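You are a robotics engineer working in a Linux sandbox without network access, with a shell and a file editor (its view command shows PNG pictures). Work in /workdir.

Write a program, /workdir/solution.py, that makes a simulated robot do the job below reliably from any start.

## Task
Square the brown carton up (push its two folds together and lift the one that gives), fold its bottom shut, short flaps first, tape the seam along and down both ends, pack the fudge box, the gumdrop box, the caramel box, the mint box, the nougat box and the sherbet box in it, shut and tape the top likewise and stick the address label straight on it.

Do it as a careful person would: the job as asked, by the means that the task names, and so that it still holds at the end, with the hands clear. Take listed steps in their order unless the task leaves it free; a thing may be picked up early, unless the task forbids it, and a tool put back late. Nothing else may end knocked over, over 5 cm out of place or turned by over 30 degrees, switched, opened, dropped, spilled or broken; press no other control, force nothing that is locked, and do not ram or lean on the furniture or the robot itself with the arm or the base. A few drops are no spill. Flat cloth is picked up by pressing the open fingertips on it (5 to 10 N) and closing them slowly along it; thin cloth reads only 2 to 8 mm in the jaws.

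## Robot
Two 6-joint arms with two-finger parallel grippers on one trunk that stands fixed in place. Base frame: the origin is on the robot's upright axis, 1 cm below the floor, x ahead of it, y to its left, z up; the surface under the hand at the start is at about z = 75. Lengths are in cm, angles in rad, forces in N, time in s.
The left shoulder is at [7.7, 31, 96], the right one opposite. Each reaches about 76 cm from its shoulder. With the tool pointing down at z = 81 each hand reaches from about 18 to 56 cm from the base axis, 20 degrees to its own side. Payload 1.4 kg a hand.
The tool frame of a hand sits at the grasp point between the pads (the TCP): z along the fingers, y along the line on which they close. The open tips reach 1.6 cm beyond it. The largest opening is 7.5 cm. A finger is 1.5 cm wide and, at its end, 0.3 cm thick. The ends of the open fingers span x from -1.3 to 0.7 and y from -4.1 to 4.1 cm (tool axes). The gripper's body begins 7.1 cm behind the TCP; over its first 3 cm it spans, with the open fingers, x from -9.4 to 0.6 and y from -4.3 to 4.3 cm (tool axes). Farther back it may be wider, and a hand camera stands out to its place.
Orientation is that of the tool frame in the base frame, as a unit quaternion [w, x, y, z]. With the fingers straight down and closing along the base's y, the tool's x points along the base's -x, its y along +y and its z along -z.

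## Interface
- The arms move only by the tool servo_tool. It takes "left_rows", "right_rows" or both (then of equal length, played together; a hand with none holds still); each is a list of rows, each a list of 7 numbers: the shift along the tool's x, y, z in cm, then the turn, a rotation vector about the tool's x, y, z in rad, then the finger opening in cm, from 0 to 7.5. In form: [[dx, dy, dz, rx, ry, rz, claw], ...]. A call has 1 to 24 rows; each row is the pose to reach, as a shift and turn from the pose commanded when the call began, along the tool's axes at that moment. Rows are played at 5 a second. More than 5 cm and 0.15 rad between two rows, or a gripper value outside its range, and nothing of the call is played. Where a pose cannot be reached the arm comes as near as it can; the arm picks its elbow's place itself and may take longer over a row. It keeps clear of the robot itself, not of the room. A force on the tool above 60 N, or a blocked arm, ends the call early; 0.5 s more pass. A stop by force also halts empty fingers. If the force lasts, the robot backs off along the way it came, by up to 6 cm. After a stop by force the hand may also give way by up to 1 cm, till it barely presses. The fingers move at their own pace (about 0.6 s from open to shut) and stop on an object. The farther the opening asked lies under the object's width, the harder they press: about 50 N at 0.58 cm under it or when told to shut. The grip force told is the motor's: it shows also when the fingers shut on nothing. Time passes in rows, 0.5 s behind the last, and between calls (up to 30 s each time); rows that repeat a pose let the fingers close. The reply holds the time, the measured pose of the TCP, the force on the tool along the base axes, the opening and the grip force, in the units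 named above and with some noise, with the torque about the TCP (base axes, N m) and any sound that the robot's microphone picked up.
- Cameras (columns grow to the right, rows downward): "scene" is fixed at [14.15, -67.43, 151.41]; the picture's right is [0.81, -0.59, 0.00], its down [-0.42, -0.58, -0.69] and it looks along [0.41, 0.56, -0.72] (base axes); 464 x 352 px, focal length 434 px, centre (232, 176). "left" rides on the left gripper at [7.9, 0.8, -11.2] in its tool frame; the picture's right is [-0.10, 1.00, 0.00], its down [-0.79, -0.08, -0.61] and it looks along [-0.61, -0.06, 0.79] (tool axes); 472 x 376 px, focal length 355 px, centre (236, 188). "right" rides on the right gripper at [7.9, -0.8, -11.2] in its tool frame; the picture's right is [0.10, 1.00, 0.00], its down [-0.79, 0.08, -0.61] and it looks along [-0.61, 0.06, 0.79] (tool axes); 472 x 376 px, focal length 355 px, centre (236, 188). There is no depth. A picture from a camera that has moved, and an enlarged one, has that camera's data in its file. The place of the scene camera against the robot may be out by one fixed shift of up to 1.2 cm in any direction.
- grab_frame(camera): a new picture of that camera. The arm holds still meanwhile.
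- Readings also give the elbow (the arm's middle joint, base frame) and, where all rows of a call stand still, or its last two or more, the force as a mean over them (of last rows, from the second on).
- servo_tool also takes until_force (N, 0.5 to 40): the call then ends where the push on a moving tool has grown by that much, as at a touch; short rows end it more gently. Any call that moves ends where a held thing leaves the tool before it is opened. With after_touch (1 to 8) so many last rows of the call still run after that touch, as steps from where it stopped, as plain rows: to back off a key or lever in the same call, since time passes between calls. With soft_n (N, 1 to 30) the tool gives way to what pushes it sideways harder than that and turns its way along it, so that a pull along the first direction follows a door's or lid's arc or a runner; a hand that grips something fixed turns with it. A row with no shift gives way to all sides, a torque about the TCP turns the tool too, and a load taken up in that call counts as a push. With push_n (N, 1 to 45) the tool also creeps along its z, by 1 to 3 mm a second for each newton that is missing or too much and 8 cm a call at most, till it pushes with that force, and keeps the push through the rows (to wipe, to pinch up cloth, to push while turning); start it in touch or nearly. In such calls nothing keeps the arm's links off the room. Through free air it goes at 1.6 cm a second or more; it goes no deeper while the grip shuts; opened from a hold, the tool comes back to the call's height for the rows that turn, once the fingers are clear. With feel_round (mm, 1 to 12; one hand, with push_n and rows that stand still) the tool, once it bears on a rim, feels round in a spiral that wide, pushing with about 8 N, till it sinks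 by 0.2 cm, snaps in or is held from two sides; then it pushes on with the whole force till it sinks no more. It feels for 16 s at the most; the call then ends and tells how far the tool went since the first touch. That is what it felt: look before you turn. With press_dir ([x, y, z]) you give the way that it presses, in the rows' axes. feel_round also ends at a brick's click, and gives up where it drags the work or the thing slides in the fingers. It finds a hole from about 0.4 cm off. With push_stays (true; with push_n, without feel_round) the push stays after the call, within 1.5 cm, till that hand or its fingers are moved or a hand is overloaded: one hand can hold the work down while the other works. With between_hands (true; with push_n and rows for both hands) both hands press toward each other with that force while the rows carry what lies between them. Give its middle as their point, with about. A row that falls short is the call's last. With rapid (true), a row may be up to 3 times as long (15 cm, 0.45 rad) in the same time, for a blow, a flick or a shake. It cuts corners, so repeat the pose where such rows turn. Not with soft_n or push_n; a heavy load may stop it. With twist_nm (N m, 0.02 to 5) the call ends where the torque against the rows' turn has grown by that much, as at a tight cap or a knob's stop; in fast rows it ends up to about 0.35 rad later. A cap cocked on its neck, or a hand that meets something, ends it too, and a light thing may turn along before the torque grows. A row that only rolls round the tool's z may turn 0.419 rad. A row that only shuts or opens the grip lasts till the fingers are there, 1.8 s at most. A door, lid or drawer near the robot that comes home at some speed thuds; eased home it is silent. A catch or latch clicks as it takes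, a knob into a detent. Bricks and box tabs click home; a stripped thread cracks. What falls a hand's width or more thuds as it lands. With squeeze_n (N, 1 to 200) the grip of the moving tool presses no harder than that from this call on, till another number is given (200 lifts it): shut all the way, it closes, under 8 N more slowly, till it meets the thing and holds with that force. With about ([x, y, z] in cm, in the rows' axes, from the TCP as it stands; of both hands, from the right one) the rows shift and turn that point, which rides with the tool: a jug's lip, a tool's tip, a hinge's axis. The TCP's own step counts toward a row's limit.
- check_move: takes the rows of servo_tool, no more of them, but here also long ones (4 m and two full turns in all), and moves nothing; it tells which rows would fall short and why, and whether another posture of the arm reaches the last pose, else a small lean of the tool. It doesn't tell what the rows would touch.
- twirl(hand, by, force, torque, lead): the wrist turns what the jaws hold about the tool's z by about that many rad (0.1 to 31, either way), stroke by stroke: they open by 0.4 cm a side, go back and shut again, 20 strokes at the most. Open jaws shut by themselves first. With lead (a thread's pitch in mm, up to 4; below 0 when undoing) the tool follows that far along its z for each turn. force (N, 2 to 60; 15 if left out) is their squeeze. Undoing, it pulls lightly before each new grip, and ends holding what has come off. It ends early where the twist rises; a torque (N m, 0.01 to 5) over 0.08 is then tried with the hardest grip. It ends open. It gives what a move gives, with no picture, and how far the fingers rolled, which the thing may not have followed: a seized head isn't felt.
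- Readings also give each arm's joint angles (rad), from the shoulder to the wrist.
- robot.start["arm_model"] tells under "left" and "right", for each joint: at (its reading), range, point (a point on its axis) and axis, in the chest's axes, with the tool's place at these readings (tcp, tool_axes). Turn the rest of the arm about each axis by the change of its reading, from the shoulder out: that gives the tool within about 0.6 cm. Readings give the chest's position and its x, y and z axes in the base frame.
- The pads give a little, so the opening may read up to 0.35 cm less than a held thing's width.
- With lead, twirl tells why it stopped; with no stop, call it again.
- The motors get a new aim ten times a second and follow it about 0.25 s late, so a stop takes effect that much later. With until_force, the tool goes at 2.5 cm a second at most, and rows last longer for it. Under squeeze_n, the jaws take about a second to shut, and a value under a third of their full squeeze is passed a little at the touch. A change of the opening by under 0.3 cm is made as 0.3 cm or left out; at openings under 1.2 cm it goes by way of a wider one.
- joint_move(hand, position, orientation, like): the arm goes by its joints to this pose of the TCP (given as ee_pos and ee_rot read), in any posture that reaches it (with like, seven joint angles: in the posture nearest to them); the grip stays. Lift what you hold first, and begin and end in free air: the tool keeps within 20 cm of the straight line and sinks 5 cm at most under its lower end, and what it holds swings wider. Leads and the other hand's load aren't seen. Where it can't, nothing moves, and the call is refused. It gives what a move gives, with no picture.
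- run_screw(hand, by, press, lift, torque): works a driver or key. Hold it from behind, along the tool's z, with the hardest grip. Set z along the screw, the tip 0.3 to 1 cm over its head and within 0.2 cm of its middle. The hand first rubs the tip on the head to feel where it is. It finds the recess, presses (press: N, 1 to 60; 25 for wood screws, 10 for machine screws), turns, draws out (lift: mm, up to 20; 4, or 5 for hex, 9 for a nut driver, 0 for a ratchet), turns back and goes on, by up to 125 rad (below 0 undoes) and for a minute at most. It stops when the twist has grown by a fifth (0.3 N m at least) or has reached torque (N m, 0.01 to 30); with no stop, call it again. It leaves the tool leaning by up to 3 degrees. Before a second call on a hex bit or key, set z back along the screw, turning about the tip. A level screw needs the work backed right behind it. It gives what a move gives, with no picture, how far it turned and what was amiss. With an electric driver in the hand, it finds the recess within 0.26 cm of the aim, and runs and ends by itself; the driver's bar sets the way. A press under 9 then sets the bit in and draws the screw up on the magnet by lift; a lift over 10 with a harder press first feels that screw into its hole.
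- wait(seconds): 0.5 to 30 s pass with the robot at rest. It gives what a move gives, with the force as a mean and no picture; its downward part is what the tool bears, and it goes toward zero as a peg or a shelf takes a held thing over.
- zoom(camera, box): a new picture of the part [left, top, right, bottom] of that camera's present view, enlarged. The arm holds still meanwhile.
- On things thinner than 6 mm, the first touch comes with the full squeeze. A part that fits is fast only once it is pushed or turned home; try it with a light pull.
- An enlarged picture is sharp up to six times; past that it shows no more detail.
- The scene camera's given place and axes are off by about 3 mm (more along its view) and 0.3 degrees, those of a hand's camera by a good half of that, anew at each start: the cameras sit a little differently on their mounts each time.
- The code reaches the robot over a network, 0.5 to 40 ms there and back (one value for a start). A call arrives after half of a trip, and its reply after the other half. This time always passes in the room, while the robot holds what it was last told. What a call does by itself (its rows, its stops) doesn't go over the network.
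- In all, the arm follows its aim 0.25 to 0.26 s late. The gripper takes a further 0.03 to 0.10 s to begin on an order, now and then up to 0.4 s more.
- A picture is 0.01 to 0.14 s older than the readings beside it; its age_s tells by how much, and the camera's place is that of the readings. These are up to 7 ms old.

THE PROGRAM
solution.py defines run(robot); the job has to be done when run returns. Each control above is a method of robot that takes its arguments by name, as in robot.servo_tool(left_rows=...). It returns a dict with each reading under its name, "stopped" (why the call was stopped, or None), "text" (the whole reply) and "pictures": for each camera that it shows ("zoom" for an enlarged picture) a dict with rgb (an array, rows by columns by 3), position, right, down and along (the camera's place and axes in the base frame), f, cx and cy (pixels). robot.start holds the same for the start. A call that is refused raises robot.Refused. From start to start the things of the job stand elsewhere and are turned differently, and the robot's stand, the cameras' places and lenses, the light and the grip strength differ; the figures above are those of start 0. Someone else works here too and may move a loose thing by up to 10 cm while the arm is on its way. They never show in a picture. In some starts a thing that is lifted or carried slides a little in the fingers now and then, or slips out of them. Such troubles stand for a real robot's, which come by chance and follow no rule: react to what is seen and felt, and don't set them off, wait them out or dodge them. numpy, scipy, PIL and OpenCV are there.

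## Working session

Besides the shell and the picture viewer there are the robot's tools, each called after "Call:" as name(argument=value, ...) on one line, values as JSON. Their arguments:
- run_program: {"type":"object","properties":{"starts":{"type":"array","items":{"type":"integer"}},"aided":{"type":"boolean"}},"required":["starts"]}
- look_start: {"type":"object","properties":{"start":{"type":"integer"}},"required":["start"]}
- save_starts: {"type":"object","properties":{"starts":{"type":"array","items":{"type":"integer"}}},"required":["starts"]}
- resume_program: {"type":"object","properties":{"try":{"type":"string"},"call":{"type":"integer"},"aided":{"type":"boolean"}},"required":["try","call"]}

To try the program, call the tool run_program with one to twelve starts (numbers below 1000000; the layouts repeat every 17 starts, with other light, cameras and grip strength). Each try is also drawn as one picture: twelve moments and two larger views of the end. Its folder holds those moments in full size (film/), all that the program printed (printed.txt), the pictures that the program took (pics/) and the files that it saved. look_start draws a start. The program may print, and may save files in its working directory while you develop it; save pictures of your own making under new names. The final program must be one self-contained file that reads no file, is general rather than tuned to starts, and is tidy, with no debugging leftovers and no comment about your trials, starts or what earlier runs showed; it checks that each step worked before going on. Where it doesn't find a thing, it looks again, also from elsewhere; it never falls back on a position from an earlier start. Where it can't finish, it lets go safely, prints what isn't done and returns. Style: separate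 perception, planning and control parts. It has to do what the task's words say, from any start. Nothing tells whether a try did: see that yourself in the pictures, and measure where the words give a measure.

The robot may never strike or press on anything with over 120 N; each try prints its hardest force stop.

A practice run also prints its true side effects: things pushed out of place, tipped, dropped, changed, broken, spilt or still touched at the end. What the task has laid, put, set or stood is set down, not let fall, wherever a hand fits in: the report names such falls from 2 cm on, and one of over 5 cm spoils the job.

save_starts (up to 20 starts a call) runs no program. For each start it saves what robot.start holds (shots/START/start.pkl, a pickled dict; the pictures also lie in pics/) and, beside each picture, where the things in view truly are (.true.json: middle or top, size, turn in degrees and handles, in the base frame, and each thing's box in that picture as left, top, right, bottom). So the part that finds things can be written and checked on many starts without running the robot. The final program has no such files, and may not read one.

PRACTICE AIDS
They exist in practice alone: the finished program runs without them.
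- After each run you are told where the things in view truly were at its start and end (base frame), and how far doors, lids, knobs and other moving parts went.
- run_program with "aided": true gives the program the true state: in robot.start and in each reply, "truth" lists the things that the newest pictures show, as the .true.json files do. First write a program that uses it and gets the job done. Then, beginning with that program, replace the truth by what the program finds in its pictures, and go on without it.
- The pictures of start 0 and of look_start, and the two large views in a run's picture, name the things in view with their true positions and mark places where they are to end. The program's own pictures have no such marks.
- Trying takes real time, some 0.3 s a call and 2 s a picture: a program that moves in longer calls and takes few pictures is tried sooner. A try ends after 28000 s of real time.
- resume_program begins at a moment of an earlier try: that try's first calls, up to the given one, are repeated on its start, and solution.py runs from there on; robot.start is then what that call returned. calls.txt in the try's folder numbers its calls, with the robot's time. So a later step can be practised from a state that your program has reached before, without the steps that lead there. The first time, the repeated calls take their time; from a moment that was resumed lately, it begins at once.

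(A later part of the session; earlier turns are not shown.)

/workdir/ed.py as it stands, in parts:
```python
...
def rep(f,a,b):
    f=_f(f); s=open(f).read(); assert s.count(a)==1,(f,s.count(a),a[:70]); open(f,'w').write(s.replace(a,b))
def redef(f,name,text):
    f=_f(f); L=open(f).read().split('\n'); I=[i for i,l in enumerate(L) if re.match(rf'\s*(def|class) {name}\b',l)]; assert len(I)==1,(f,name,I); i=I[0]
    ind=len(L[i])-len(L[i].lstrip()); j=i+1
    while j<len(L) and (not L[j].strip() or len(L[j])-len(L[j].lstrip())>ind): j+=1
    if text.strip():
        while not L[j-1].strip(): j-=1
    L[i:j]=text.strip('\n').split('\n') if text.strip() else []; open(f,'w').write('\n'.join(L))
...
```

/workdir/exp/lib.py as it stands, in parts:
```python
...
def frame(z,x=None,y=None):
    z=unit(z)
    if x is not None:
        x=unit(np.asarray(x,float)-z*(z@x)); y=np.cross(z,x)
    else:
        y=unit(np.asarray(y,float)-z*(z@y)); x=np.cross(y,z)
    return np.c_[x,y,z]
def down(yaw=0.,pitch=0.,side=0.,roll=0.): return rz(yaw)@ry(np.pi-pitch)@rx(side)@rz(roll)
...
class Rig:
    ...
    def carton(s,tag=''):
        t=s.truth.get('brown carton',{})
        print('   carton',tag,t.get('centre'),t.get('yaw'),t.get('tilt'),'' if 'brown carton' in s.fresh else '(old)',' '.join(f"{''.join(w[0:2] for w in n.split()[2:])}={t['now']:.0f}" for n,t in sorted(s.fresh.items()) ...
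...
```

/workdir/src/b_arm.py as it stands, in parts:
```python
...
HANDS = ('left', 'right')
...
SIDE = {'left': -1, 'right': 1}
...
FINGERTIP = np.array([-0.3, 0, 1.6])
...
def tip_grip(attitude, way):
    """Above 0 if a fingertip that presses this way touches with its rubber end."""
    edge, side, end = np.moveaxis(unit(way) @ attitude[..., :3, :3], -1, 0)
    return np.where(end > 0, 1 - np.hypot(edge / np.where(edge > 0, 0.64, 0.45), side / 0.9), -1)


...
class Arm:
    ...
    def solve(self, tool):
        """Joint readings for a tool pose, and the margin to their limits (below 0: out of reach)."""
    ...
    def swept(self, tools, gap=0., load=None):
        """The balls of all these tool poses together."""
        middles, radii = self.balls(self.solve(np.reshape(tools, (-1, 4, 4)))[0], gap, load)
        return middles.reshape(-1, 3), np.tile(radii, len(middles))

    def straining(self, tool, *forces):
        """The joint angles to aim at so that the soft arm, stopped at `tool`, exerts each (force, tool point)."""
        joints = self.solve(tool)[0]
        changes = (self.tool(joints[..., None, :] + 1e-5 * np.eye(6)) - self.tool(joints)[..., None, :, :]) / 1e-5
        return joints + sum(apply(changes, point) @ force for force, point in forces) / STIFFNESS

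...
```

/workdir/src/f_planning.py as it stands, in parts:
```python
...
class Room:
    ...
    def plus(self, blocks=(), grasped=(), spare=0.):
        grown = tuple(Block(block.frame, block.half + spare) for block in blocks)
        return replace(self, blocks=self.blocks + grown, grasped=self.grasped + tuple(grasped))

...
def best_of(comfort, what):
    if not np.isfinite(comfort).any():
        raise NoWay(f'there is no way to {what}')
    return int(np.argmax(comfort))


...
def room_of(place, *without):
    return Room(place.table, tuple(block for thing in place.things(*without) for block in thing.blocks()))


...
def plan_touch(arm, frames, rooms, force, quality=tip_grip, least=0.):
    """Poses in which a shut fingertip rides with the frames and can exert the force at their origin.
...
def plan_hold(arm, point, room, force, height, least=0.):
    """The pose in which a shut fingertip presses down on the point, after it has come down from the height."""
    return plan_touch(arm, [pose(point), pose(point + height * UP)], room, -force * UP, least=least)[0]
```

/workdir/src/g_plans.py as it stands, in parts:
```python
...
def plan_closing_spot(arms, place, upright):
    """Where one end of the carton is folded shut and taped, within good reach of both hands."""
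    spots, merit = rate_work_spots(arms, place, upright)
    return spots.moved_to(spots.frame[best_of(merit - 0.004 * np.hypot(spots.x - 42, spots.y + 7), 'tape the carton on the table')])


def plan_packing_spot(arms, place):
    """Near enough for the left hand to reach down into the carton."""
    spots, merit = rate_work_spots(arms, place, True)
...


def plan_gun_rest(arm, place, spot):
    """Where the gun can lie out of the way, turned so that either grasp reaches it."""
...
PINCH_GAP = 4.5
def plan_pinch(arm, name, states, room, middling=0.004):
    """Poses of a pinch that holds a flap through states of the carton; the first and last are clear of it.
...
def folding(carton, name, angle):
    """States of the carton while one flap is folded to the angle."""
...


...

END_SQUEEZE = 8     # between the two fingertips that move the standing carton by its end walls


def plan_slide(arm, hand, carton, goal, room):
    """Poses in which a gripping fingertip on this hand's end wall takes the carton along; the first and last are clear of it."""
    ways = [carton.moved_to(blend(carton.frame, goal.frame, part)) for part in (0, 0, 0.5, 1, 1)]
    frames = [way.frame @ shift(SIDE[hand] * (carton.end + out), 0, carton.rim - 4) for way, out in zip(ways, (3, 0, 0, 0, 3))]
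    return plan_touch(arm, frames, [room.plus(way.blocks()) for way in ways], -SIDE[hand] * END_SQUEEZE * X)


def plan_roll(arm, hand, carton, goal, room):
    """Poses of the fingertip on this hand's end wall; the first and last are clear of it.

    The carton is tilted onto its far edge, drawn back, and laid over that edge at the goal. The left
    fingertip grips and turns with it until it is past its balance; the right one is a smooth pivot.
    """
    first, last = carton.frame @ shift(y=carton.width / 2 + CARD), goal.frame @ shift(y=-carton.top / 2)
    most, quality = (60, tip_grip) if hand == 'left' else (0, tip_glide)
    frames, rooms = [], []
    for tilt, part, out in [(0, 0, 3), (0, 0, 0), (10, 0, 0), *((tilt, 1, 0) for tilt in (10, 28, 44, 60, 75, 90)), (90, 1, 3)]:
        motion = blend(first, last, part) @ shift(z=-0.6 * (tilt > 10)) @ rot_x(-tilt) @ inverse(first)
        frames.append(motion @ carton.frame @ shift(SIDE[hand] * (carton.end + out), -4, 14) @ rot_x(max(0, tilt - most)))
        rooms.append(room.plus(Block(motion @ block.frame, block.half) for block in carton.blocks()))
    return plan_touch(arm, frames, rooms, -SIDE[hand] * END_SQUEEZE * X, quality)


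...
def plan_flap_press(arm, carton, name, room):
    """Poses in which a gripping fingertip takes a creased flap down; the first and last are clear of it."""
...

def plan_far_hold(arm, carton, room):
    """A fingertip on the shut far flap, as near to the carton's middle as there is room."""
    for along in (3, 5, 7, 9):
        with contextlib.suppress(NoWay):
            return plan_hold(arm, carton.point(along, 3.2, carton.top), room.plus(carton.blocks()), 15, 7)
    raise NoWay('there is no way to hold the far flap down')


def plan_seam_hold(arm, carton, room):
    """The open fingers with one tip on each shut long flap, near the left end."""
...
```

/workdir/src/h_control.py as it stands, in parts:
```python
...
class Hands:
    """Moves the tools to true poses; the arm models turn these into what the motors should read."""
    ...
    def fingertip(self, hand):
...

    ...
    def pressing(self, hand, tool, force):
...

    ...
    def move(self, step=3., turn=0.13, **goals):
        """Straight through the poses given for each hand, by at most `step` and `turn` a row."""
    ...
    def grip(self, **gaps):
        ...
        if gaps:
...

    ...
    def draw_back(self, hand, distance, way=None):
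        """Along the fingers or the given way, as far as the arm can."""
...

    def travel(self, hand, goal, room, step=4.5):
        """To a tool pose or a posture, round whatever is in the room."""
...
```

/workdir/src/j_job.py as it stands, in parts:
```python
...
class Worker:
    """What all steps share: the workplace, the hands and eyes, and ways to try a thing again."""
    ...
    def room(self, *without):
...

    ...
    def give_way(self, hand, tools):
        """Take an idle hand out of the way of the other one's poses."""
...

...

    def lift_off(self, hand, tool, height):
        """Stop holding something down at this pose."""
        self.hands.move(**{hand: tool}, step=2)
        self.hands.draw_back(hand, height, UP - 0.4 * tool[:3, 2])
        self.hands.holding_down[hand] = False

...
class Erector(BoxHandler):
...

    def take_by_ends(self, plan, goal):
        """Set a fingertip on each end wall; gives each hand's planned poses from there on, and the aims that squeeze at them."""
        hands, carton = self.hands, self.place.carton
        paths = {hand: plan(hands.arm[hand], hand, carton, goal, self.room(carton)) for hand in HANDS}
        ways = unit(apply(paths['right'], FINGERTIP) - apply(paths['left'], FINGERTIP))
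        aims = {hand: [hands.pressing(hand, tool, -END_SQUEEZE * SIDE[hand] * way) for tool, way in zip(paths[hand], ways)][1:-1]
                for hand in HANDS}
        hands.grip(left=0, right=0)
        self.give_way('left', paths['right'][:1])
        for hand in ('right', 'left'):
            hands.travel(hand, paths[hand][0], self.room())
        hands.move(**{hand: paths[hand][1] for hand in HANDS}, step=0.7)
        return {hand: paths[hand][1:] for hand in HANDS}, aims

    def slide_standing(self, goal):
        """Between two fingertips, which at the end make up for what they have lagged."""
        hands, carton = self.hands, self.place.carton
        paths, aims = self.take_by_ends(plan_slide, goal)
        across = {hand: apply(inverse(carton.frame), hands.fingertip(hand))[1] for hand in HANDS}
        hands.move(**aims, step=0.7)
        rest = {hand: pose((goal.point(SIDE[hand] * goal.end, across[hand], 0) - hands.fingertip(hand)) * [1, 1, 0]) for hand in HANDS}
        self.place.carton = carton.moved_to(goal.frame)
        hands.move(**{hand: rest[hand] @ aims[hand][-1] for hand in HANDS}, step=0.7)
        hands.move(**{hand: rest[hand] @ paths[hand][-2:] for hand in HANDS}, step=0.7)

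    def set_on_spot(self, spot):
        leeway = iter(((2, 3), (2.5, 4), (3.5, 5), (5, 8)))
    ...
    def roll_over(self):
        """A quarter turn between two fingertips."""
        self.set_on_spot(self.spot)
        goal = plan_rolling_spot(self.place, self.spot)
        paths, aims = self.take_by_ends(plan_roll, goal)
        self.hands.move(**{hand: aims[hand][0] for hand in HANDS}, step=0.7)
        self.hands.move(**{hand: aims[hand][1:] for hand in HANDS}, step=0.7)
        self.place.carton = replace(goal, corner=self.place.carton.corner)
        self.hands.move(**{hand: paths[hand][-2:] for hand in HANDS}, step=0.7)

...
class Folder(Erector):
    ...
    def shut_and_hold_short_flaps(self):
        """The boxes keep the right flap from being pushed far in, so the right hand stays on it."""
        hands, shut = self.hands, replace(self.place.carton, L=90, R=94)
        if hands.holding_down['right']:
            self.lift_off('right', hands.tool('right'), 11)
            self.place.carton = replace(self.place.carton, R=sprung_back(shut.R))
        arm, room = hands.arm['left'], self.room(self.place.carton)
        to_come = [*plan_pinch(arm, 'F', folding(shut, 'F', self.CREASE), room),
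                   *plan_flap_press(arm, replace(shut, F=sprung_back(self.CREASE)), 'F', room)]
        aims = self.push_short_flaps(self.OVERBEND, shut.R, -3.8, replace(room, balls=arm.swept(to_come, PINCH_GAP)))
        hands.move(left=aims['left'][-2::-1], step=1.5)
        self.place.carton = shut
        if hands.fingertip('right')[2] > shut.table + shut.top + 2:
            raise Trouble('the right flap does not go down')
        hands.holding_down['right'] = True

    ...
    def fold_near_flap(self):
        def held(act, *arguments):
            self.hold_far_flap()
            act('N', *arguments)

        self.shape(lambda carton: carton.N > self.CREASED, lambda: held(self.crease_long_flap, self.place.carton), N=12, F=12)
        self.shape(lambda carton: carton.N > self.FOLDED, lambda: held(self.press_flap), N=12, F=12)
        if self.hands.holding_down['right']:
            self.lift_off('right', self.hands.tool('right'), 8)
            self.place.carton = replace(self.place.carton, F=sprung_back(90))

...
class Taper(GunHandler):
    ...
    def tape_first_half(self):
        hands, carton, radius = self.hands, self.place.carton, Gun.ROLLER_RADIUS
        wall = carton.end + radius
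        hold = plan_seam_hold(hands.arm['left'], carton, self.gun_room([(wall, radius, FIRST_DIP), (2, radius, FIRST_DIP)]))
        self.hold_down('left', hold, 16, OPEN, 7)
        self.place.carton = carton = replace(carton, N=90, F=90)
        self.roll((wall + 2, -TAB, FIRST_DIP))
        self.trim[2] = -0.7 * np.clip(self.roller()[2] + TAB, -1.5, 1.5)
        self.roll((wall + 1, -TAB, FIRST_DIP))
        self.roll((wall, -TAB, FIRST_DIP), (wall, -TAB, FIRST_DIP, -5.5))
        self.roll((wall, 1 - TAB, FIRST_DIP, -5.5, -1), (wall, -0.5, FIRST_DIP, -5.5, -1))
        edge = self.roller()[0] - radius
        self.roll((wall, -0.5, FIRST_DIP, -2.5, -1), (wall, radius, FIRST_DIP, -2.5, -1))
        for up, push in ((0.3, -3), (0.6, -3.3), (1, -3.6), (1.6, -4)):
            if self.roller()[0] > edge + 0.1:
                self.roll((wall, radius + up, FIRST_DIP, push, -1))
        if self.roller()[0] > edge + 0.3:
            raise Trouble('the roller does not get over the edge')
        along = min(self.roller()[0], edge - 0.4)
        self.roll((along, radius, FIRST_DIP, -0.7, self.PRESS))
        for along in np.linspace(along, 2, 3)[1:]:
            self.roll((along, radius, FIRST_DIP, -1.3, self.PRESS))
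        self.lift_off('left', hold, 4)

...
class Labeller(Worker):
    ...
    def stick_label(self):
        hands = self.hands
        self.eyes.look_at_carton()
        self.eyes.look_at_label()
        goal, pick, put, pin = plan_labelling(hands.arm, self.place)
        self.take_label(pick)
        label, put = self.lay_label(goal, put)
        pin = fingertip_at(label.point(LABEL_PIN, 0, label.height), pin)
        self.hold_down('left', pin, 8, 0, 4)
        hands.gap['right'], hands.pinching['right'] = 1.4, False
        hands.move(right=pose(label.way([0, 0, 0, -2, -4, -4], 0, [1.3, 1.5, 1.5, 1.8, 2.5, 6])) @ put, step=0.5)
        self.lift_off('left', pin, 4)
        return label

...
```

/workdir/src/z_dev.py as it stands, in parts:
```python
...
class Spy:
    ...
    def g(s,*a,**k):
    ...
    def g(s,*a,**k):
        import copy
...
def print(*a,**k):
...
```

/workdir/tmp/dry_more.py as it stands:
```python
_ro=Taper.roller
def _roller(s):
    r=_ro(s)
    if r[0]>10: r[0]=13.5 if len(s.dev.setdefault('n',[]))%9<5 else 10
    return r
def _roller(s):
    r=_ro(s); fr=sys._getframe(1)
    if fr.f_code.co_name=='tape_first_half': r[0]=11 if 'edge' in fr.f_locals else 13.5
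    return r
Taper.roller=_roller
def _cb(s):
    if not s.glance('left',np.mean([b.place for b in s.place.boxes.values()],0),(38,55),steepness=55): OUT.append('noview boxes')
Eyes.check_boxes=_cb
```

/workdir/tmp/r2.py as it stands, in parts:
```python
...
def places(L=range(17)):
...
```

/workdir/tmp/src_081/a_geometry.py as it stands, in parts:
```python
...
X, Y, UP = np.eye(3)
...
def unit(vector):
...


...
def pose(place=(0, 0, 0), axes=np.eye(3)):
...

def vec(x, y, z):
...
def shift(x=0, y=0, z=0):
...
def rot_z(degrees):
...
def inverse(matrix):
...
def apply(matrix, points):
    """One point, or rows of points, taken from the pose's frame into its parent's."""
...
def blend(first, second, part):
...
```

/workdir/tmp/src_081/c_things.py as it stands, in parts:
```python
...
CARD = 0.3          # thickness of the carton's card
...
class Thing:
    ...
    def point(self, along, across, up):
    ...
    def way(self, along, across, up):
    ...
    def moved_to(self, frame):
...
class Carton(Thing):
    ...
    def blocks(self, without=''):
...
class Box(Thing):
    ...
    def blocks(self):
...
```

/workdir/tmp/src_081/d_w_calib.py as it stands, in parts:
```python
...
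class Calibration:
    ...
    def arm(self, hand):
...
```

```bash
cd /workdir && export PYTHONPATH=$PYTHONPATH:. OMP_NUM_THREADS=1 OPENBLAS_NUM_THREADS=1; cat > tmp/q4.py <<'E'
from tmp.r2 import *
def desc(arm,c,t): 
    q,m=arm.solve(t); l=inverse(c.frame)@t; return f'q{q.round(1)} z{l[:3,2].round(1)} x{l[:3,0].round(1)}'
for n,J in places([0,1,2,5,8,9,10,12,14]):
    P=J.place; A=J.hands.arm; P.boxes={}; P.gun=plan_gun_rest(A['right'],P,J.spot)
    top=plan_closing_spot(A,P,True); pk=plan_packing_spot(A,P); room=room_of(P,P.carton); print(n)
    for h in HANDS:
        try: T=plan_slide(A[h],h,pk,top,room); print('  slide',h,desc(A[h],pk,T[1]),A[h].solve(T)[1].min().round(2),tip_grip(T[1],pk.way(-SIDE[h],0,0)).round(2))
        except NoWay: print('  slide',h,'NO')
    for sp in (plan_closing_spot(A,P,False),top):
        shut=replace(sp,L=90,R=90,F=90); arm=A['left']
        to_come=[*plan_flap_press(arm,replace(shut,N=26),'N',room),*plan_pinch(arm,'N',folding(shut,'N',50),room)]
        t=plan_far_hold(A['right'],shut,replace(room,balls=arm.swept(to_come,PINCH_GAP)))
        print('  hold',apply(inverse(sp.frame)@t,FINGERTIP)[0].round(),desc(A['right'],sp,t),A['right'].straining(t,(-15*UP,FINGERTIP)).round(1))
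E
python tmp/q4.py
```

```text
0
  slide left q[-0.1  0.4  2.7 -0.5  0.7 -1.5] z[ 0.6 -0.4 -0.6] x[-0.1 -0.9  0.5] 0.21 0.11
  slide right q[ 0.3  1.1  1.1  0.5 -1.1 -0.9] z[-0.5  0.8 -0.4] x[ 0.1 -0.4 -0.9] 0.14 0.05
  hold 3.0 q[ 0.1  0.5  1.3  1.2 -0.3  2. ] z[-0.2  0.2 -1. ] x[-0.5  0.8  0.3] [ 0.1  0.6  1.4  1.3 -0.1  2. ]
  hold 5.0 q[ 0.3  0.9  1.   1.1 -0.4  1.8] z[-0.2  0.3 -0.9] x[-0.6  0.7  0.4] [ 0.3  1.   1.1  1.2 -0.2  1.8]
1
  slide left q[-0.2  0.5  2.8 -0.8  0.6 -1.7] z[ 0.7 -0.4 -0.6] x[-0.  -0.8  0.6] 0.16 0.19
  slide right q[ 0.3  1.1  1.2  0.  -1.2 -0.6] z[-0.5  0.8 -0.3] x[ 0.  -0.3 -1. ] 0.25 0.02
  hold 3.0 q[ 0.1  0.5  1.4  1.1 -0.4  1.8] z[-0.2  0.3 -0.9] x[-0.6  0.7  0.4] [ 0.1  0.6  1.4  1.2 -0.2  1.8]
  hold 5.0 q[ 0.3  1.1  0.8  1.1 -0.6  0.2] z[-0.4  0.5 -0.8] x[-0.7 -0.7 -0.1] [ 0.3  1.2  0.8  1.1 -0.4  0.2]
2
  slide left q[-0.1  0.4  2.8 -0.5  0.8 -1.7] z[ 0.6 -0.5 -0.6] x[ 0.1 -0.8  0.6] 0.19 0.13
  slide right NO
  hold 5.0 q[ 0.3  0.8  1.1  1.1 -0.7  0.4] z[-0.4  0.5 -0.8] x[-0.8 -0.5  0.1] [ 0.3  0.9  1.1  1.1 -0.5  0.4]
  hold 9.0 q[ 0.2  1.1  0.8  1.  -0.9 -0. ] z[-0.5  0.6 -0.6] x[-0.7 -0.7 -0.2] [ 0.2  1.2  0.8  1.  -0.7 -0.1]
5
  slide left q[-0.2  0.4  2.8 -0.9  1.1  1.2] z[ 0.6 -0.7 -0.4] x[ 0.1  0.5 -0.8] 0.18 0.1
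  slide right q[ 0.3  1.2  1.2  0.  -1.2 -0.7] z[-0.5  0.8 -0.3] x[ 0.  -0.3 -1. ] 0.28 0.02
  hold 5.0 q[ 0.3  0.7  1.3  1.2 -0.4  1.9] z[-0.3  0.3 -0.9] x[-0.6  0.7  0.4] [ 0.3  0.7  1.3  1.2 -0.2  1.9]
  hold 7.0 q[ 0.1  1.2  0.9  1.  -0.8  0.5] z[-0.5  0.6 -0.6] x[-0.9 -0.4  0.3] [ 0.1  1.2  0.9  1.  -0.6  0.5]
8
  slide left q[-0.2  0.4  2.8 -0.8  1.1  1.2] z[ 0.6 -0.7 -0.4] x[ 0.1  0.5 -0.8] 0.17 0.1
  slide right q[ 0.3  1.1  1.1  0.5 -1.2 -0.8] z[-0.5  0.8 -0.4] x[-0.  -0.4 -0.9] 0.18 0.05
  hold 5.0 q[ 0.3  0.6  1.2  1.2 -0.4  1.9] z[-0.3  0.3 -0.9] x[-0.6  0.7  0.4] [ 0.3  0.7  1.3  1.2 -0.3  1.9]
  hold 7.0 q[ 0.2  1.   0.9  1.1 -0.7  0.4] z[-0.4  0.5 -0.8] x[-0.8 -0.5  0.1] [ 0.2  1.1  1.   1.1 -0.5  0.4]
9
  slide left q[ 0.   0.7  2.6 -0.9  1.  -1.5] z[ 0.7 -0.6 -0.4] x[-0.2 -0.8  0.6] 0.3 0.11
  slide right q[ 0.3  1.2  1.   0.4 -1.1 -0.7] z[-0.5  0.8 -0.4] x[-0.  -0.4 -0.9] 0.15 0.05
  hold 3.0 q[ 0.3  0.6  1.2  1.2 -0.3  2. ] z[-0.2  0.2 -1. ] x[-0.5  0.8  0.3] [ 0.3  0.7  1.3  1.2 -0.1  2. ]
  hold 7.0 q[ 0.2  1.1  0.8  1.  -0.7  0.4] z[-0.4  0.5 -0.8] x[-0.9 -0.5  0.1] [ 0.2  1.2  0.9  1.  -0.5  0.4]
10
  slide left q[-0.2  0.3  2.8 -0.7  1.1  1.1] z[ 0.6 -0.7 -0.4] x[ 0.1  0.5 -0.8] 0.21 0.1
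  slide right q[ 0.2  1.1  1.2  0.4 -1.2 -0.9] z[-0.5  0.8 -0.4] x[ 0.1 -0.4 -0.9] 0.1 0.05
  hold 3.0 q[ 0.   0.7  1.2  1.1 -0.9  0.4] z[-0.5  0.6 -0.6] x[-0.8 -0.5  0.3] [ 0.   0.8  1.3  1.1 -0.7  0.4]
  hold 5.0 q[ 0.1  1.1  0.9  1.  -0.9  0.5] z[-0.5  0.6 -0.6] x[-0.9 -0.4  0.3] [ 0.1  1.2  1.   1.  -0.7  0.5]
12
  slide left q[-0.2  0.4  2.8 -0.8  1.1  1.1] z[ 0.6 -0.7 -0.4] x[ 0.1  0.5 -0.8] 0.17 0.1
  slide right q[ 0.3  1.2  1.   0.6 -1.2 -0.9] z[-0.5  0.8 -0.4] x[ 0.1 -0.4 -0.9] 0.08 0.05
  hold 5.0 q[ 0.2  0.8  1.1  1.1 -0.9  0.6] z[-0.5  0.6 -0.6] x[-0.9 -0.5  0.3] [ 0.2  0.9  1.2  1.1 -0.7  0.6]
  hold 7.0 q[ 0.1  1.1  0.9  1.1 -0.9  0.6] z[-0.5  0.6 -0.6] x[-0.9 -0.4  0.3] [ 0.1  1.2  0.9  1.  -0.7  0.5]
14
  slide left q[-0.1  0.4  2.8 -0.5  0.7 -1.7] z[ 0.6 -0.5 -0.6] x[ 0.1 -0.8  0.6] 0.17 0.13
  slide right NO
  hold 3.0 q[ 0.3  0.6  1.2  1.  -0.4 -0. ] z[-0.2  0.5 -0.8] x[-0.4 -0.8 -0.4] [ 0.3  0.7  1.2  1.  -0.3 -0. ]
  hold 3.0 q[ 0.3  0.9  1.1  1.1 -0.3  2. ] z[-0.2  0.2 -1. ] x[-0.4  0.8  0.3] [ 0.3  0.9  1.2  1.2 -0.2  2. ]
```

```bash
cd /workdir && export PYTHONPATH=$PYTHONPATH:. OMP_NUM_THREADS=1 OPENBLAS_NUM_THREADS=1; cat > tmp/q5.py <<'E'
from tmp.r2 import *
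def slide(arm,hand,carton,goal,room,mode):
    ways=[carton.moved_to(blend(carton.frame,goal.frame,p)) for p in (0,0,.5,1,1)]
    turn,half=(0,carton.end) if mode=='end' else (-90,carton.width/2+CARD)
    fr=[w.frame@rot_z(turn)@shift(SIDE[hand]*(half+o),0,carton.rim-3) for w,o in zip(ways,(3,0,0,0,3))]
    try: T=plan_touch(arm,fr,[room.plus(w.blocks()) for w in ways],-SIDE[hand]*8*X)
    except NoWay: return ' NO      '
    return '%.2f/%.2f'%(min(arm.solve(T)[1].min(),.99),tip_grip(T[1],-SIDE[hand]*fr[1][:3,0]))
for n,J in places([0,2,5,9,10,14]):
    P=J.place; A=J.hands.arm; P.boxes={}; P.gun=plan_gun_rest(A['right'],P,J.spot)
    top=plan_closing_spot(A,P,True); pk=plan_packing_spot(A,P); bot=plan_closing_spot(A,P,False); room=room_of(P,P.carton)
    sh=dict(L=90,R=90,N=54,F=54)
    cases=[(pk,top)]+[(replace(g,x=g.x+dx,y=g.y+dy,yaw=g.yaw+a,**sh),g) for g in (top,bot) for dx,dy,a in ((2,3,8),(-2,2,-10))]
    for mode in ('end','side'): print(n,mode[:3],' | '.join(' '.join(slide(A[h],h,c,g,room,mode) for h in HANDS) for c,g in cases))
E
python tmp/q5.py
```

```text
0 end 0.21/0.11 0.11/0.03 | 0.36/0.37  NO       | 0.37/0.36 0.13/0.05 | 0.41/0.71 0.22/0.03 | 0.36/0.69 0.09/0.09
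0 sid 0.27/0.18 0.39/0.62 | 0.36/0.13 0.39/0.63 | 0.27/0.13 0.35/0.43 | 0.31/0.10 0.36/0.62 | 0.26/0.10 0.32/0.34
2 end 0.19/0.13  NO       | 0.23/0.19  NO       | 0.27/0.24  NO       | 0.36/0.29 0.19/0.02 | 0.32/0.23 0.26/0.11
2 sid 0.35/0.22 0.35/0.62 | 0.35/0.22 0.35/0.62 | 0.28/0.18 0.35/0.34 | 0.38/0.10 0.35/0.45 | 0.28/0.12 0.29/0.27
5 end 0.16/0.20 0.28/0.02 | 0.31/0.32 0.01/0.02 | 0.30/0.27 0.23/0.05 | 0.35/0.29 0.15/0.08 | 0.30/0.27 0.28/0.11
5 sid 0.39/0.20 0.40/0.62 | 0.41/0.20 0.41/0.62 | 0.36/0.13 0.37/0.36 | 0.34/0.22 0.35/0.47 | 0.35/0.13 0.28/0.20
9 end 0.24/0.14 0.14/0.05 | 0.35/0.32 0.07/0.02 | 0.30/0.34 0.29/0.05 | 0.35/0.50 0.08/0.03 | 0.37/0.40 0.19/0.08
9 sid 0.33/0.20 0.39/0.52 | 0.37/0.20 0.38/0.62 | 0.34/0.13 0.39/0.36 | 0.34/0.13 0.37/0.62 | 0.24/0.16 0.33/0.34
10 end 0.25/0.11 0.09/0.05 | 0.34/0.26  NO       | 0.33/0.27 0.09/0.05 | 0.35/0.50 0.23/0.03 | 0.36/0.37 0.18/0.04
10 sid 0.31/0.20 0.35/0.62 | 0.35/0.13 0.36/0.67 | 0.36/0.13 0.38/0.33 | 0.35/0.13 0.38/0.48 | 0.23/0.18 0.36/0.28
14 end 0.17/0.13 0.26/0.02 | 0.36/0.40  NO       | 0.44/0.40 0.26/0.02 | 0.35/0.50 0.17/0.05 | 0.35/0.47 0.17/0.08
14 sid 0.34/0.13 0.40/0.62 | 0.36/0.13 0.43/0.67 | 0.25/0.14 0.35/0.47 | 0.30/0.25 0.34/0.61 | 0.27/0.16 0.33/0.30
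```

```bash
cd /workdir && export PYTHONPATH=$PYTHONPATH:. OMP_NUM_THREADS=1 OPENBLAS_NUM_THREADS=1; cat > tmp/e1.py <<'E'
from ed import *
rep('g_','''END_SQUEEZE = 8     # between the two fingertips that move the standing carton by its end walls


''','')
redef('g_','plan_slide','''def plan_slide(arm, hand, carton, goal, room, squeeze):
    """Poses in which a gripping fingertip on a long wall takes the standing carton along; the first and last are clear of it.

    The left hand has the far wall, the right one the near wall.
    """
    ways = [carton.moved_to(blend(carton.frame, goal.frame, part)) for part in (0, 0, 0.5, 1, 1)]
    frames = [way.frame @ shift(0, -SIDE[hand] * (carton.width / 2 + CARD + out), carton.rim - 3.5)
              for way, out in zip(ways, (3, 0, 0, 0, 3))]
    return plan_touch(arm, frames, [room.plus(way.blocks()) for way in ways], vec(0, SIDE[hand] * squeeze, 0))
''')
rep('g_',"def plan_roll(arm, hand, carton, goal, room):","def plan_roll(arm, hand, carton, goal, room, squeeze):")
rep('g_',"-SIDE[hand] * END_SQUEEZE * X","-SIDE[hand] * squeeze * X")
redef('j_','take_by_ends','''    def take_between_tips(self, plan, goal, squeeze):
        """Set both fingertips on the carton; gives each hand's planned poses from there on, and the aims that squeeze at them."""
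        hands, carton = self.hands, self.place.carton
        paths = {hand: plan(hands.arm[hand], hand, carton, goal, self.room(carton), squeeze) for hand in HANDS}
        ways = unit(apply(paths['right'], FINGERTIP) - apply(paths['left'], FINGERTIP))
        aims = {hand: [hands.pressing(hand, tool, -squeeze * SIDE[hand] * way) for tool, way in zip(paths[hand], ways)][1:-1]
                for hand in HANDS}
        hands.grip(left=0, right=0)
        self.give_way('left', paths['right'][:1])
        for hand in ('right', 'left'):
            hands.travel(hand, paths[hand][0], self.room())
        hands.move(**{hand: paths[hand][1] for hand in HANDS}, step=0.7)
        return {hand: paths[hand][1:] for hand in HANDS}, aims
''')
redef('j_','slide_standing','''    def slide_standing(self, goal):
        """Between two fingertips, which at the end make up for what they have lagged."""
        hands, carton = self.hands, self.place.carton
        paths, aims = self.take_between_tips(plan_slide, goal, 6)
        targets = {hand: goal.point(apply(inverse(carton.frame), hands.fingertip(hand))[0], -SIDE[hand] * (goal.width / 2 + CARD), 0)
                   for hand in HANDS}
        hands.move(**aims, step=0.7)
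        lags = {hand: pose((targets[hand] - hands.fingertip(hand)) * [1, 1, 0]) for hand in HANDS}
        self.place.carton = carton.moved_to(goal.frame)
        hands.move(**{hand: lags[hand] @ aims[hand][-1] for hand in HANDS}, step=0.7)
        hands.move(**{hand: lags[hand] @ paths[hand][-2:] for hand in HANDS}, step=0.7)
''')
rep('j_',"self.take_by_ends(plan_roll, goal)","self.take_between_tips(plan_roll, goal, 8)")
redef('g_','plan_far_hold','''def plan_far_hold(arm, carton, room):
    """A fingertip on the shut far flap, as near to the carton's middle as is comfortable."""
    alongs, holds, merits = (3, 5, 7, 9), {}, np.full(4, -np.inf)
    for index, along in enumerate(alongs):
        with contextlib.suppress(NoWay):
            holds[index] = hold = plan_hold(arm, carton.point(along, 3.2, carton.top), room.plus(carton.blocks()), 15, 7)
            merits[index] = min(arm.solve(hold)[1], 0.25) + min(tip_grip(hold, -UP), 0.25) - 0.03 * along
    return holds[best_of(merits, 'hold the far flap down')]
''')
redef('j_','lift_off','''    def lift_off(self, hand, height):
        """Stop holding something down."""
        hands, tool = self.hands, self.hands.tool(hand)
        if hands.holding_down[hand]:
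            hands.move(**{hand: tool}, step=2)
            hands.draw_back(hand, height, UP - 0.4 * tool[:3, 2])
            hands.holding_down[hand] = False
''')
import re
p='/workdir/src/j_job.py'; s=open(p).read()
s=s.replace("self.lift_off('left', hold, 4)","self.lift_off('left', 4)").replace("self.lift_off('left', pin, 4)","self.lift_off('left', 4)")
s=s.replace("self.lift_off('right', self.hands.tool('right'), ","self.lift_off('right', ").replace("self.lift_off('right', hands.tool('right'), ","self.lift_off('right', ")
open(p,'w').write(s)
E
python tmp/e1.py; grep -n "lift_off" src/*.py; cat >> tmp/dry_more.py <<'E'
_hd=Worker.hold_down; _lo=Worker.lift_off
def _hold(s,h,t,*a): s.dev['held'+h]=t; _hd(s,h,t,*a)
def _lift(s,h,height):
    t=s.dev.pop('held'+h,None)
    if t is not None: s.hands.move(**{h:t})
    _lo(s,h,height)
Worker.hold_down=_hold; Worker.lift_off=_lift
_ft=Hands.fingertip
def _tip(s,h):
    fr=sys._getframe(1); L={**sys._getframe(2).f_locals,**fr.f_locals}
    return L['targets'][h] if 'targets' in L else _ft(s,h)
Hands.fingertip=_tip
E
time python dry.py
```

```text
src/j_job.py:79:    def lift_off(self, hand, height):
src/j_job.py:581:            self.lift_off('right', 11)
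src/j_job.py:645:            self.lift_off('right', 8)
src/j_job.py:655:        self.lift_off('right', 11)
src/j_job.py:707:        self.lift_off('left', 4)
src/j_job.py:726:        self.lift_off('left', 4)
src/j_job.py:779:        self.lift_off('left', 4)
0 (45,-16,-48) 18s real
1 (44,-16,-45) 18s real
2 (41,-5,-40) 19s real
3 (42,-6,-40) 18s real
4 (42,-6,-40) 20s real
5 (42,-6,-42) 19s real
6 (42,-6,-40) 18s real
7 (42,-6,-40) 17s real
8 (42,-6,-40) 19s real
9 (45,-10,-40) 18s real
10 (43,-12,-44) 18s real
11 (41,-6,-42) 20s real
12 (42,-6,-40) 20s real
13 (42,-6,-40) 17s 
14 (45,-8,-43) 15s real
15 (41,-6,-42) 15s real
16 (43,-6,-38) 16s real
real	2m39.913s
user	4m34.153s
sys	0m22.262s
```

```bash
cd /workdir && echo '{"trace":["roll_over","slide_standing","fold_near_flap","shove_box"]}' > dev.json && ./build
```

```text
(no output)
```

Call:
run_program(starts=[0,1,6,7,8,9,11,12,13,14,15,16], aided=true)

```text
start 0: the program ran to its end; ended at 451 s after 251 calls; force stops 0; side effects: none; picture: runs/084_start0/film.png
truly, at the start (base frame, cm): brown carton middle [47.1, -13.5, 75.1], turned -98.0 degrees; fudge box middle [38.7, 12.8, 76.7], turned -3.0 degrees; brown carton inside top [42.6, -12.9, 83.8], turned -98.0 degrees; gumdrop box middle [43.8, 29.8, 76.4], turned -14.0 degrees; caramel box middle [67.9, 15.6, 76.6], turned -75.0 degrees; mint box middle [53.1, 19.8, 76.1], turned 42.0 degrees; nougat box middle [74.0, -3.4, 76.4], turned -162.0 degrees; sherbet box middle [66.1, 30.1, 76.5], turned 49.0 degrees; address label middle [63.0, -40.9, 82.5], turned -94.0 degrees; brown carton left bottom flap middle [38.6, -8.8, 75.8], turned to 0.0 degrees (shut 90.0, open 0.0); brown carton front bottom flap middle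 [37.8, -12.2, 75.1], turned to 0.0 degrees (shut 90.0, open 0.0); brown carton left wall middle [47.5, -10.0, 75.8], turned to 2.0 degrees (shut 90.0, open 0.0); brown carton back bottom flap middle [35.5, -29.1, 76.1], turned to 0.0 degrees (shut 90.0, open 0.0); brown carton right bottom flap middle [35.4, -32.6, 75.4], turned to -0.0 degrees (shut 90.0, open 0.0); brown carton back wall middle [44.8, -30.3, 76.1], turned to 178.0 degrees (shut 90.0, open 0.0); brown carton left top flap middle [56.4, -11.2, 75.8], turned to 0.0 degrees (shut 90.0, open 0.0)
truly, at the end (base frame, cm): fudge box middle [46.6, 46.9, 76.7], turned 113.0 degrees; brown carton inside top [42.6, -12.9, 83.8], turned -98.0 degrees; gumdrop box middle [43.8, 29.8, 76.4], turned -14.0 degrees; caramel box middle [37.4, 42.6, 76.6], turned -65.0 degrees; mint box middle [53.1, 39.7, 76.1], turned 102.0 degrees; nougat box middle [73.9, -3.2, 76.4], turned -162.0 degrees; sherbet box middle [66.1, 30.1, 76.5], turned 49.0 degrees; address label middle [63.0, -40.9, 82.5], turned -94.0 degrees
truly, parts that move: brown carton left bottom flap turns from 90 (shut) to 0 (open) degrees: 0 at the start, 0 to 0 on the way, 0 at the end; brown carton front bottom flap turns from 90 (shut) to 0 (open) degrees: 0 at the start, 0 to 0 on the way, 0 at the end; brown carton left wall turns from 90 (shut) to 0 (open) degrees: 2 at the start, 2 to 2 on the way, 2 at the end; brown carton back bottom flap turns from 90 (shut) to 0 (open) degrees: 0 at the start, 0 to 0 on the way, 0 at the end; brown carton right bottom flap turns from 90 (shut) to 0 (open) degrees: -0 at the start, -0 to -0 on the way, -0 at the end; brown carton back wall turns from 90 (shut) to 0 (open) degrees: 178 at the start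, 178 to 178 on the way, 178 at the end; brown carton left top flap turns from 90 (shut) to 0 (open) degrees: 0 at the start, 0 to 0 on the way, 0 at the end; brown carton front top flap turns from 90 (shut) to 0 (open) degrees: 0 at the start, 0 to 0 on the way, 0 at the end
FAILED make room for the carton 250 Trouble('it did not work in several tries') until:2084 < gather_boxes:2238 < run:3018

start 1: the program ran to its end; ended at 696 s after 452 calls; force stops 0; side effects: parcel nougat broken; parcel sherbets broken; picture: runs/084_start1/film.png
truly, at the start (base frame, cm): brown carton middle [46.5, -4.1, 74.3], turned -95.0 degrees; fudge box middle [42.2, 34.6, 75.9], turned 44.0 degrees; brown carton inside top [42.1, -3.7, 83.0], turned -95.0 degrees; gumdrop box middle [64.3, 24.8, 75.6], turned 28.0 degrees; caramel box middle [53.7, 21.0, 75.8], turned -161.0 degrees; mint box middle [40.2, 19.8, 75.3], turned 95.0 degrees; nougat box middle [65.6, -2.1, 75.6], turned 171.0 degrees; sherbet box middle [74.4, 9.6, 75.7], turned -69.0 degrees; address label middle [61.4, -41.0, 81.7], turned -95.0 degrees; brown carton left bottom flap middle [37.8, 0.2, 75.0], turned to 0.0 degrees (shut 90.0, open 0.0); brown carton front bottom flap middle [37.2, -3.3, 74.3], turned to 0.0 degrees (shut 90.0, open 0.0); brown carton left wall middle [46.8, -0.6, 75.0], turned to 2.0 degrees (shut 90.0, open 0.0); red tape gun middle [44.2, -52.7, 77.0], turned 5.0 degrees; brown carton left top flap middle [55.8, -1.4, 75.0], turned to 0.0 degrees (shut 90.0, open 0.0); brown carton right bottom flap middle [35.8, -23.7, 74.6], turned to -0.0 degrees (shut 90.0, open 0.0); brown carton back bottom flap middle [35.7, -20.2, 75.3], turned to 0.0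 degrees (shut 90.0, open 0.0)
truly, at the end (base frame, cm): brown carton middle [37.8, -23.4, 87.8], turned -37.0 degrees; fudge box middle [42.2, 34.6, 75.9], turned 44.0 degrees; gumdrop box middle [64.3, 24.8, 75.6], turned 28.0 degrees; caramel box middle [53.7, 21.0, 75.8], turned -161.0 degrees; mint box middle [48.2, 46.3, 75.3], turned 112.0 degrees; nougat box middle [39.4, 45.8, 75.6], turned -65.0 degrees; sherbet box middle [51.0, 37.4, 75.7], turned -58.0 degrees; address label middle [61.4, -41.0, 81.7], turned -95.0 degrees; brown carton front bottom flap middle [37.8, -23.5, 97.2], turned to -1.4 degrees (shut 90.0, open 0.0); brown carton left bottom flap middle [36.9, -12.1, 92.2], turned to 93.5 degrees (shut 90.0, open 0.0); brown carton left wall middle [33.5, -9.4, 87.8], turned to 87.7 degrees (shut 90.0, open 0.0); brown carton right bottom flap middle [49.7, -21.2, 92.4], turned to 91.5 degrees (shut 90.0, open 0.0); brown carton back bottom flap middle [46.7, -12.6, 95.5], turned to 52.8 degrees (shut 90.0, open 0.0); brown carton front top flap middle [37.9, -23.3, 78.4], turned to 1.6 degrees (shut 90.0, open 0.0); brown carton left top flap middle [33.5, -9.4, 78.8], turned to -0.0 degrees (shut 90.0, open 0.0); brown carton right wall middle [53.0, -23.9, 87.8], turned to 87.7 degrees (shut 90.0, open 0.0)
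truly, parts that move: brown carton left bottom flap turns from 90 (shut) to 0 (open) degrees: 0 at the start, -0.6 to 156.1 on the way, 93.5 at the end; brown carton front bottom flap turns from 90 (shut) to 0 (open) degrees: 0 at the start, -10.2 to 0.5 on the way, -1.4 at the end; brown carton left wall turns from 90 (shut) to 0 (open) degrees: 2 at the start, 2 to 106.9 on the way, 87.7 at the end; brown carton left top flap turns from 90 (shut) to 0 (open) degrees: 0 at the start, 0 to 0 on the way, -0 at the end; brown carton right bottom flap turns from 90 (shut) to 0 (open) degrees: -0 at the start, -1.2 to 152.9 on the way, 91.5 at the end; brown carton back bottom flap turns from 90 (shut) to 0 (open) degrees: 0 at the start, -20.5 to 90.3 on the way, 52.8 at the end; brown carton right wall turns from 90 (shut) to 0 (open) degrees: 2 at the start, 2 to 135 on the way, 87.7 at the end; brown carton back wall turns from 90 (shut) to 0 (open) degrees: 178 at the start, 45 to 178 on the way, 92.3 at the end
155 Trying again: a move was cut short (stopped in row 3 (left hand): the held thing left the tool; the commanded pose is now the measured one)
231 Trying again: a move was cut short (stopped in row 1 (left hand): the held thing left the tool; the commanded pose is now the measured one)
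412 Trying again: there is no way to press the flap down
425 Trying again: there is no way to press the flap down
438 Trying again: there is no way to press the flap down
FAILED fold the long bottom flaps 451 NoWay('there is no way to press the flap down') best_of:1101 < plan_flap_press:1573 < hold_far_flap:2671 < held:2681 < <lambda>:2684

start 6: the program ran to its end; ended at 702 s after 418 calls; force stops 0; side effects: parcel back bottom is still touched; picture: runs/084_start6/film.png
truly, at the start (base frame, cm): brown carton middle [45.2, -4.4, 74.2], turned -111.0 degrees; fudge box middle [27.3, 17.7, 75.6], turned -115.0 degrees; brown carton inside top [41.0, -2.8, 82.8], turned -111.0 degrees; gumdrop box middle [29.5, 27.8, 75.3], turned -112.0 degrees; caramel box middle [41.0, 22.1, 75.5], turned -98.0 degrees; mint box middle [63.0, 19.7, 75.0], turned -176.0 degrees; nougat box middle [50.8, 17.8, 75.3], turned -84.0 degrees; sherbet box middle [41.2, 35.2, 75.4], turned 2.0 degrees; address label middle [64.1, -36.0, 81.5], turned -113.0 degrees; brown carton back bottom flap middle [30.4, -16.9, 75.1], turned to 0.0 degrees (shut 90.0, open 0.0); brown carton right bottom flap middle [29.5, -20.4, 74.5], turned to -0.0 degrees (shut 90.0, open 0.0); brown carton back wall middle [39.2, -20.3, 75.1], turned to 178.0 degrees (shut 90.0, open 0.0); brown carton front bottom flap middle [36.4, -1.0, 74.2], turned to 0.0 degrees (shut 90.0, open 0.0); brown carton left bottom flap middle [38.0, 2.1, 74.8], turned to 0.0 degrees (shut 90.0, open 0.0); brown carton right wall middle [37.9, -23.6, 74.5], turned to 2.0 degrees (shut 90.0, open 0.0); brown carton left wall middle [46.4, -1.1, 74.8], turned to 2.0 degrees (shut 90.0, open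 0.0)
truly, at the end (base frame, cm): brown carton middle [34.8, -13.1, 87.6], turned -48.0 degrees; fudge box middle [43.1, 49.7, 75.6], turned -56.0 degrees; caramel box middle [50.0, 41.9, 75.5], turned -74.0 degrees; mint box middle [56.2, 24.2, 75.0], turned -103.0 degrees; nougat box middle [49.9, 32.9, 75.3], turned -85.0 degrees; sherbet box middle [41.2, 35.2, 75.4], turned 2.0 degrees; address label middle [64.1, -36.0, 81.5], turned -113.0 degrees; brown carton right bottom flap middle [46.3, -13.1, 91.8], turned to 95.4 degrees (shut 90.0, open 0.0); brown carton back bottom flap middle [44.3, -4.1, 92.6], turned to 90.7 degrees (shut 90.0, open 0.0); brown carton right wall middle [49.3, -16.3, 87.6], turned to 91.4 degrees (shut 90.0, open 0.0); brown carton front bottom flap middle [36.2, -11.9, 96.6], turned to 23.7 degrees (shut 90.0, open 0.0); brown carton back wall middle [47.5, -1.3, 87.5], turned to 88.6 degrees (shut 90.0, open 0.0); brown carton left bottom flap middle [36.0, -1.1, 91.2], turned to 103.9 degrees (shut 90.0, open 0.0); brown carton right top flap middle [49.2, -16.3, 78.6], turned to -0.0 degrees (shut 90.0, open 0.0); brown carton left wall middle [33.1, 1.9, 87.6], turned to 91.4 degrees (shut 90.0, open 0.0); brown carton front top flap middle [34.8, -13.2, 78.2], turned to -0.4 degrees (shut 90.0, open 0.0)
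truly, parts that move: brown carton back bottom flap turns from 90 (shut) to 0 (open) degrees: 0 at the start, -22.1 to 91 on the way, 90.7 at the end; brown carton right bottom flap turns from 90 (shut) to 0 (open) degrees: -0 at the start, -0.2 to 154.3 on the way, 95.4 at the end; brown carton back wall turns from 90 (shut) to 0 (open) degrees: 178 at the start, 45 to 178 on the way, 88.6 at the end; brown carton front bottom flap turns from 90 (shut) to 0 (open) degrees: 0 at the start, -4.6 to 44.4 on the way, 23.7 at the end; brown carton left bottom flap turns from 90 (shut) to 0 (open) degrees: 0 at the start, 0 to 158.3 on the way, 103.9 at the end; brown carton right wall turns from 90 (shut) to 0 (open) degrees: 2 at the start, 2 to 135 on the way, 91.4 at the end; brown carton left wall turns from 90 (shut) to 0 (open) degrees: 2 at the start, 2 to 105.7 on the way, 91.4 at the end; brown carton left top flap turns from 90 (shut) to 0 (open) degrees: 0 at the start, 0 to 0 on the way, 0 at the end
FAILED fold the long bottom flaps 417 Trouble('it did not work in several tries') until:2084 < shape:2089 < fold_near_flap:2685 < fold_long_bottom_flaps:2692 < run:3018

start 7: the program ran to its end; ended at 248 s after 165 calls; force stops 0; side effects: parcel fudge on the floor; picture: runs/084_start7/film.png
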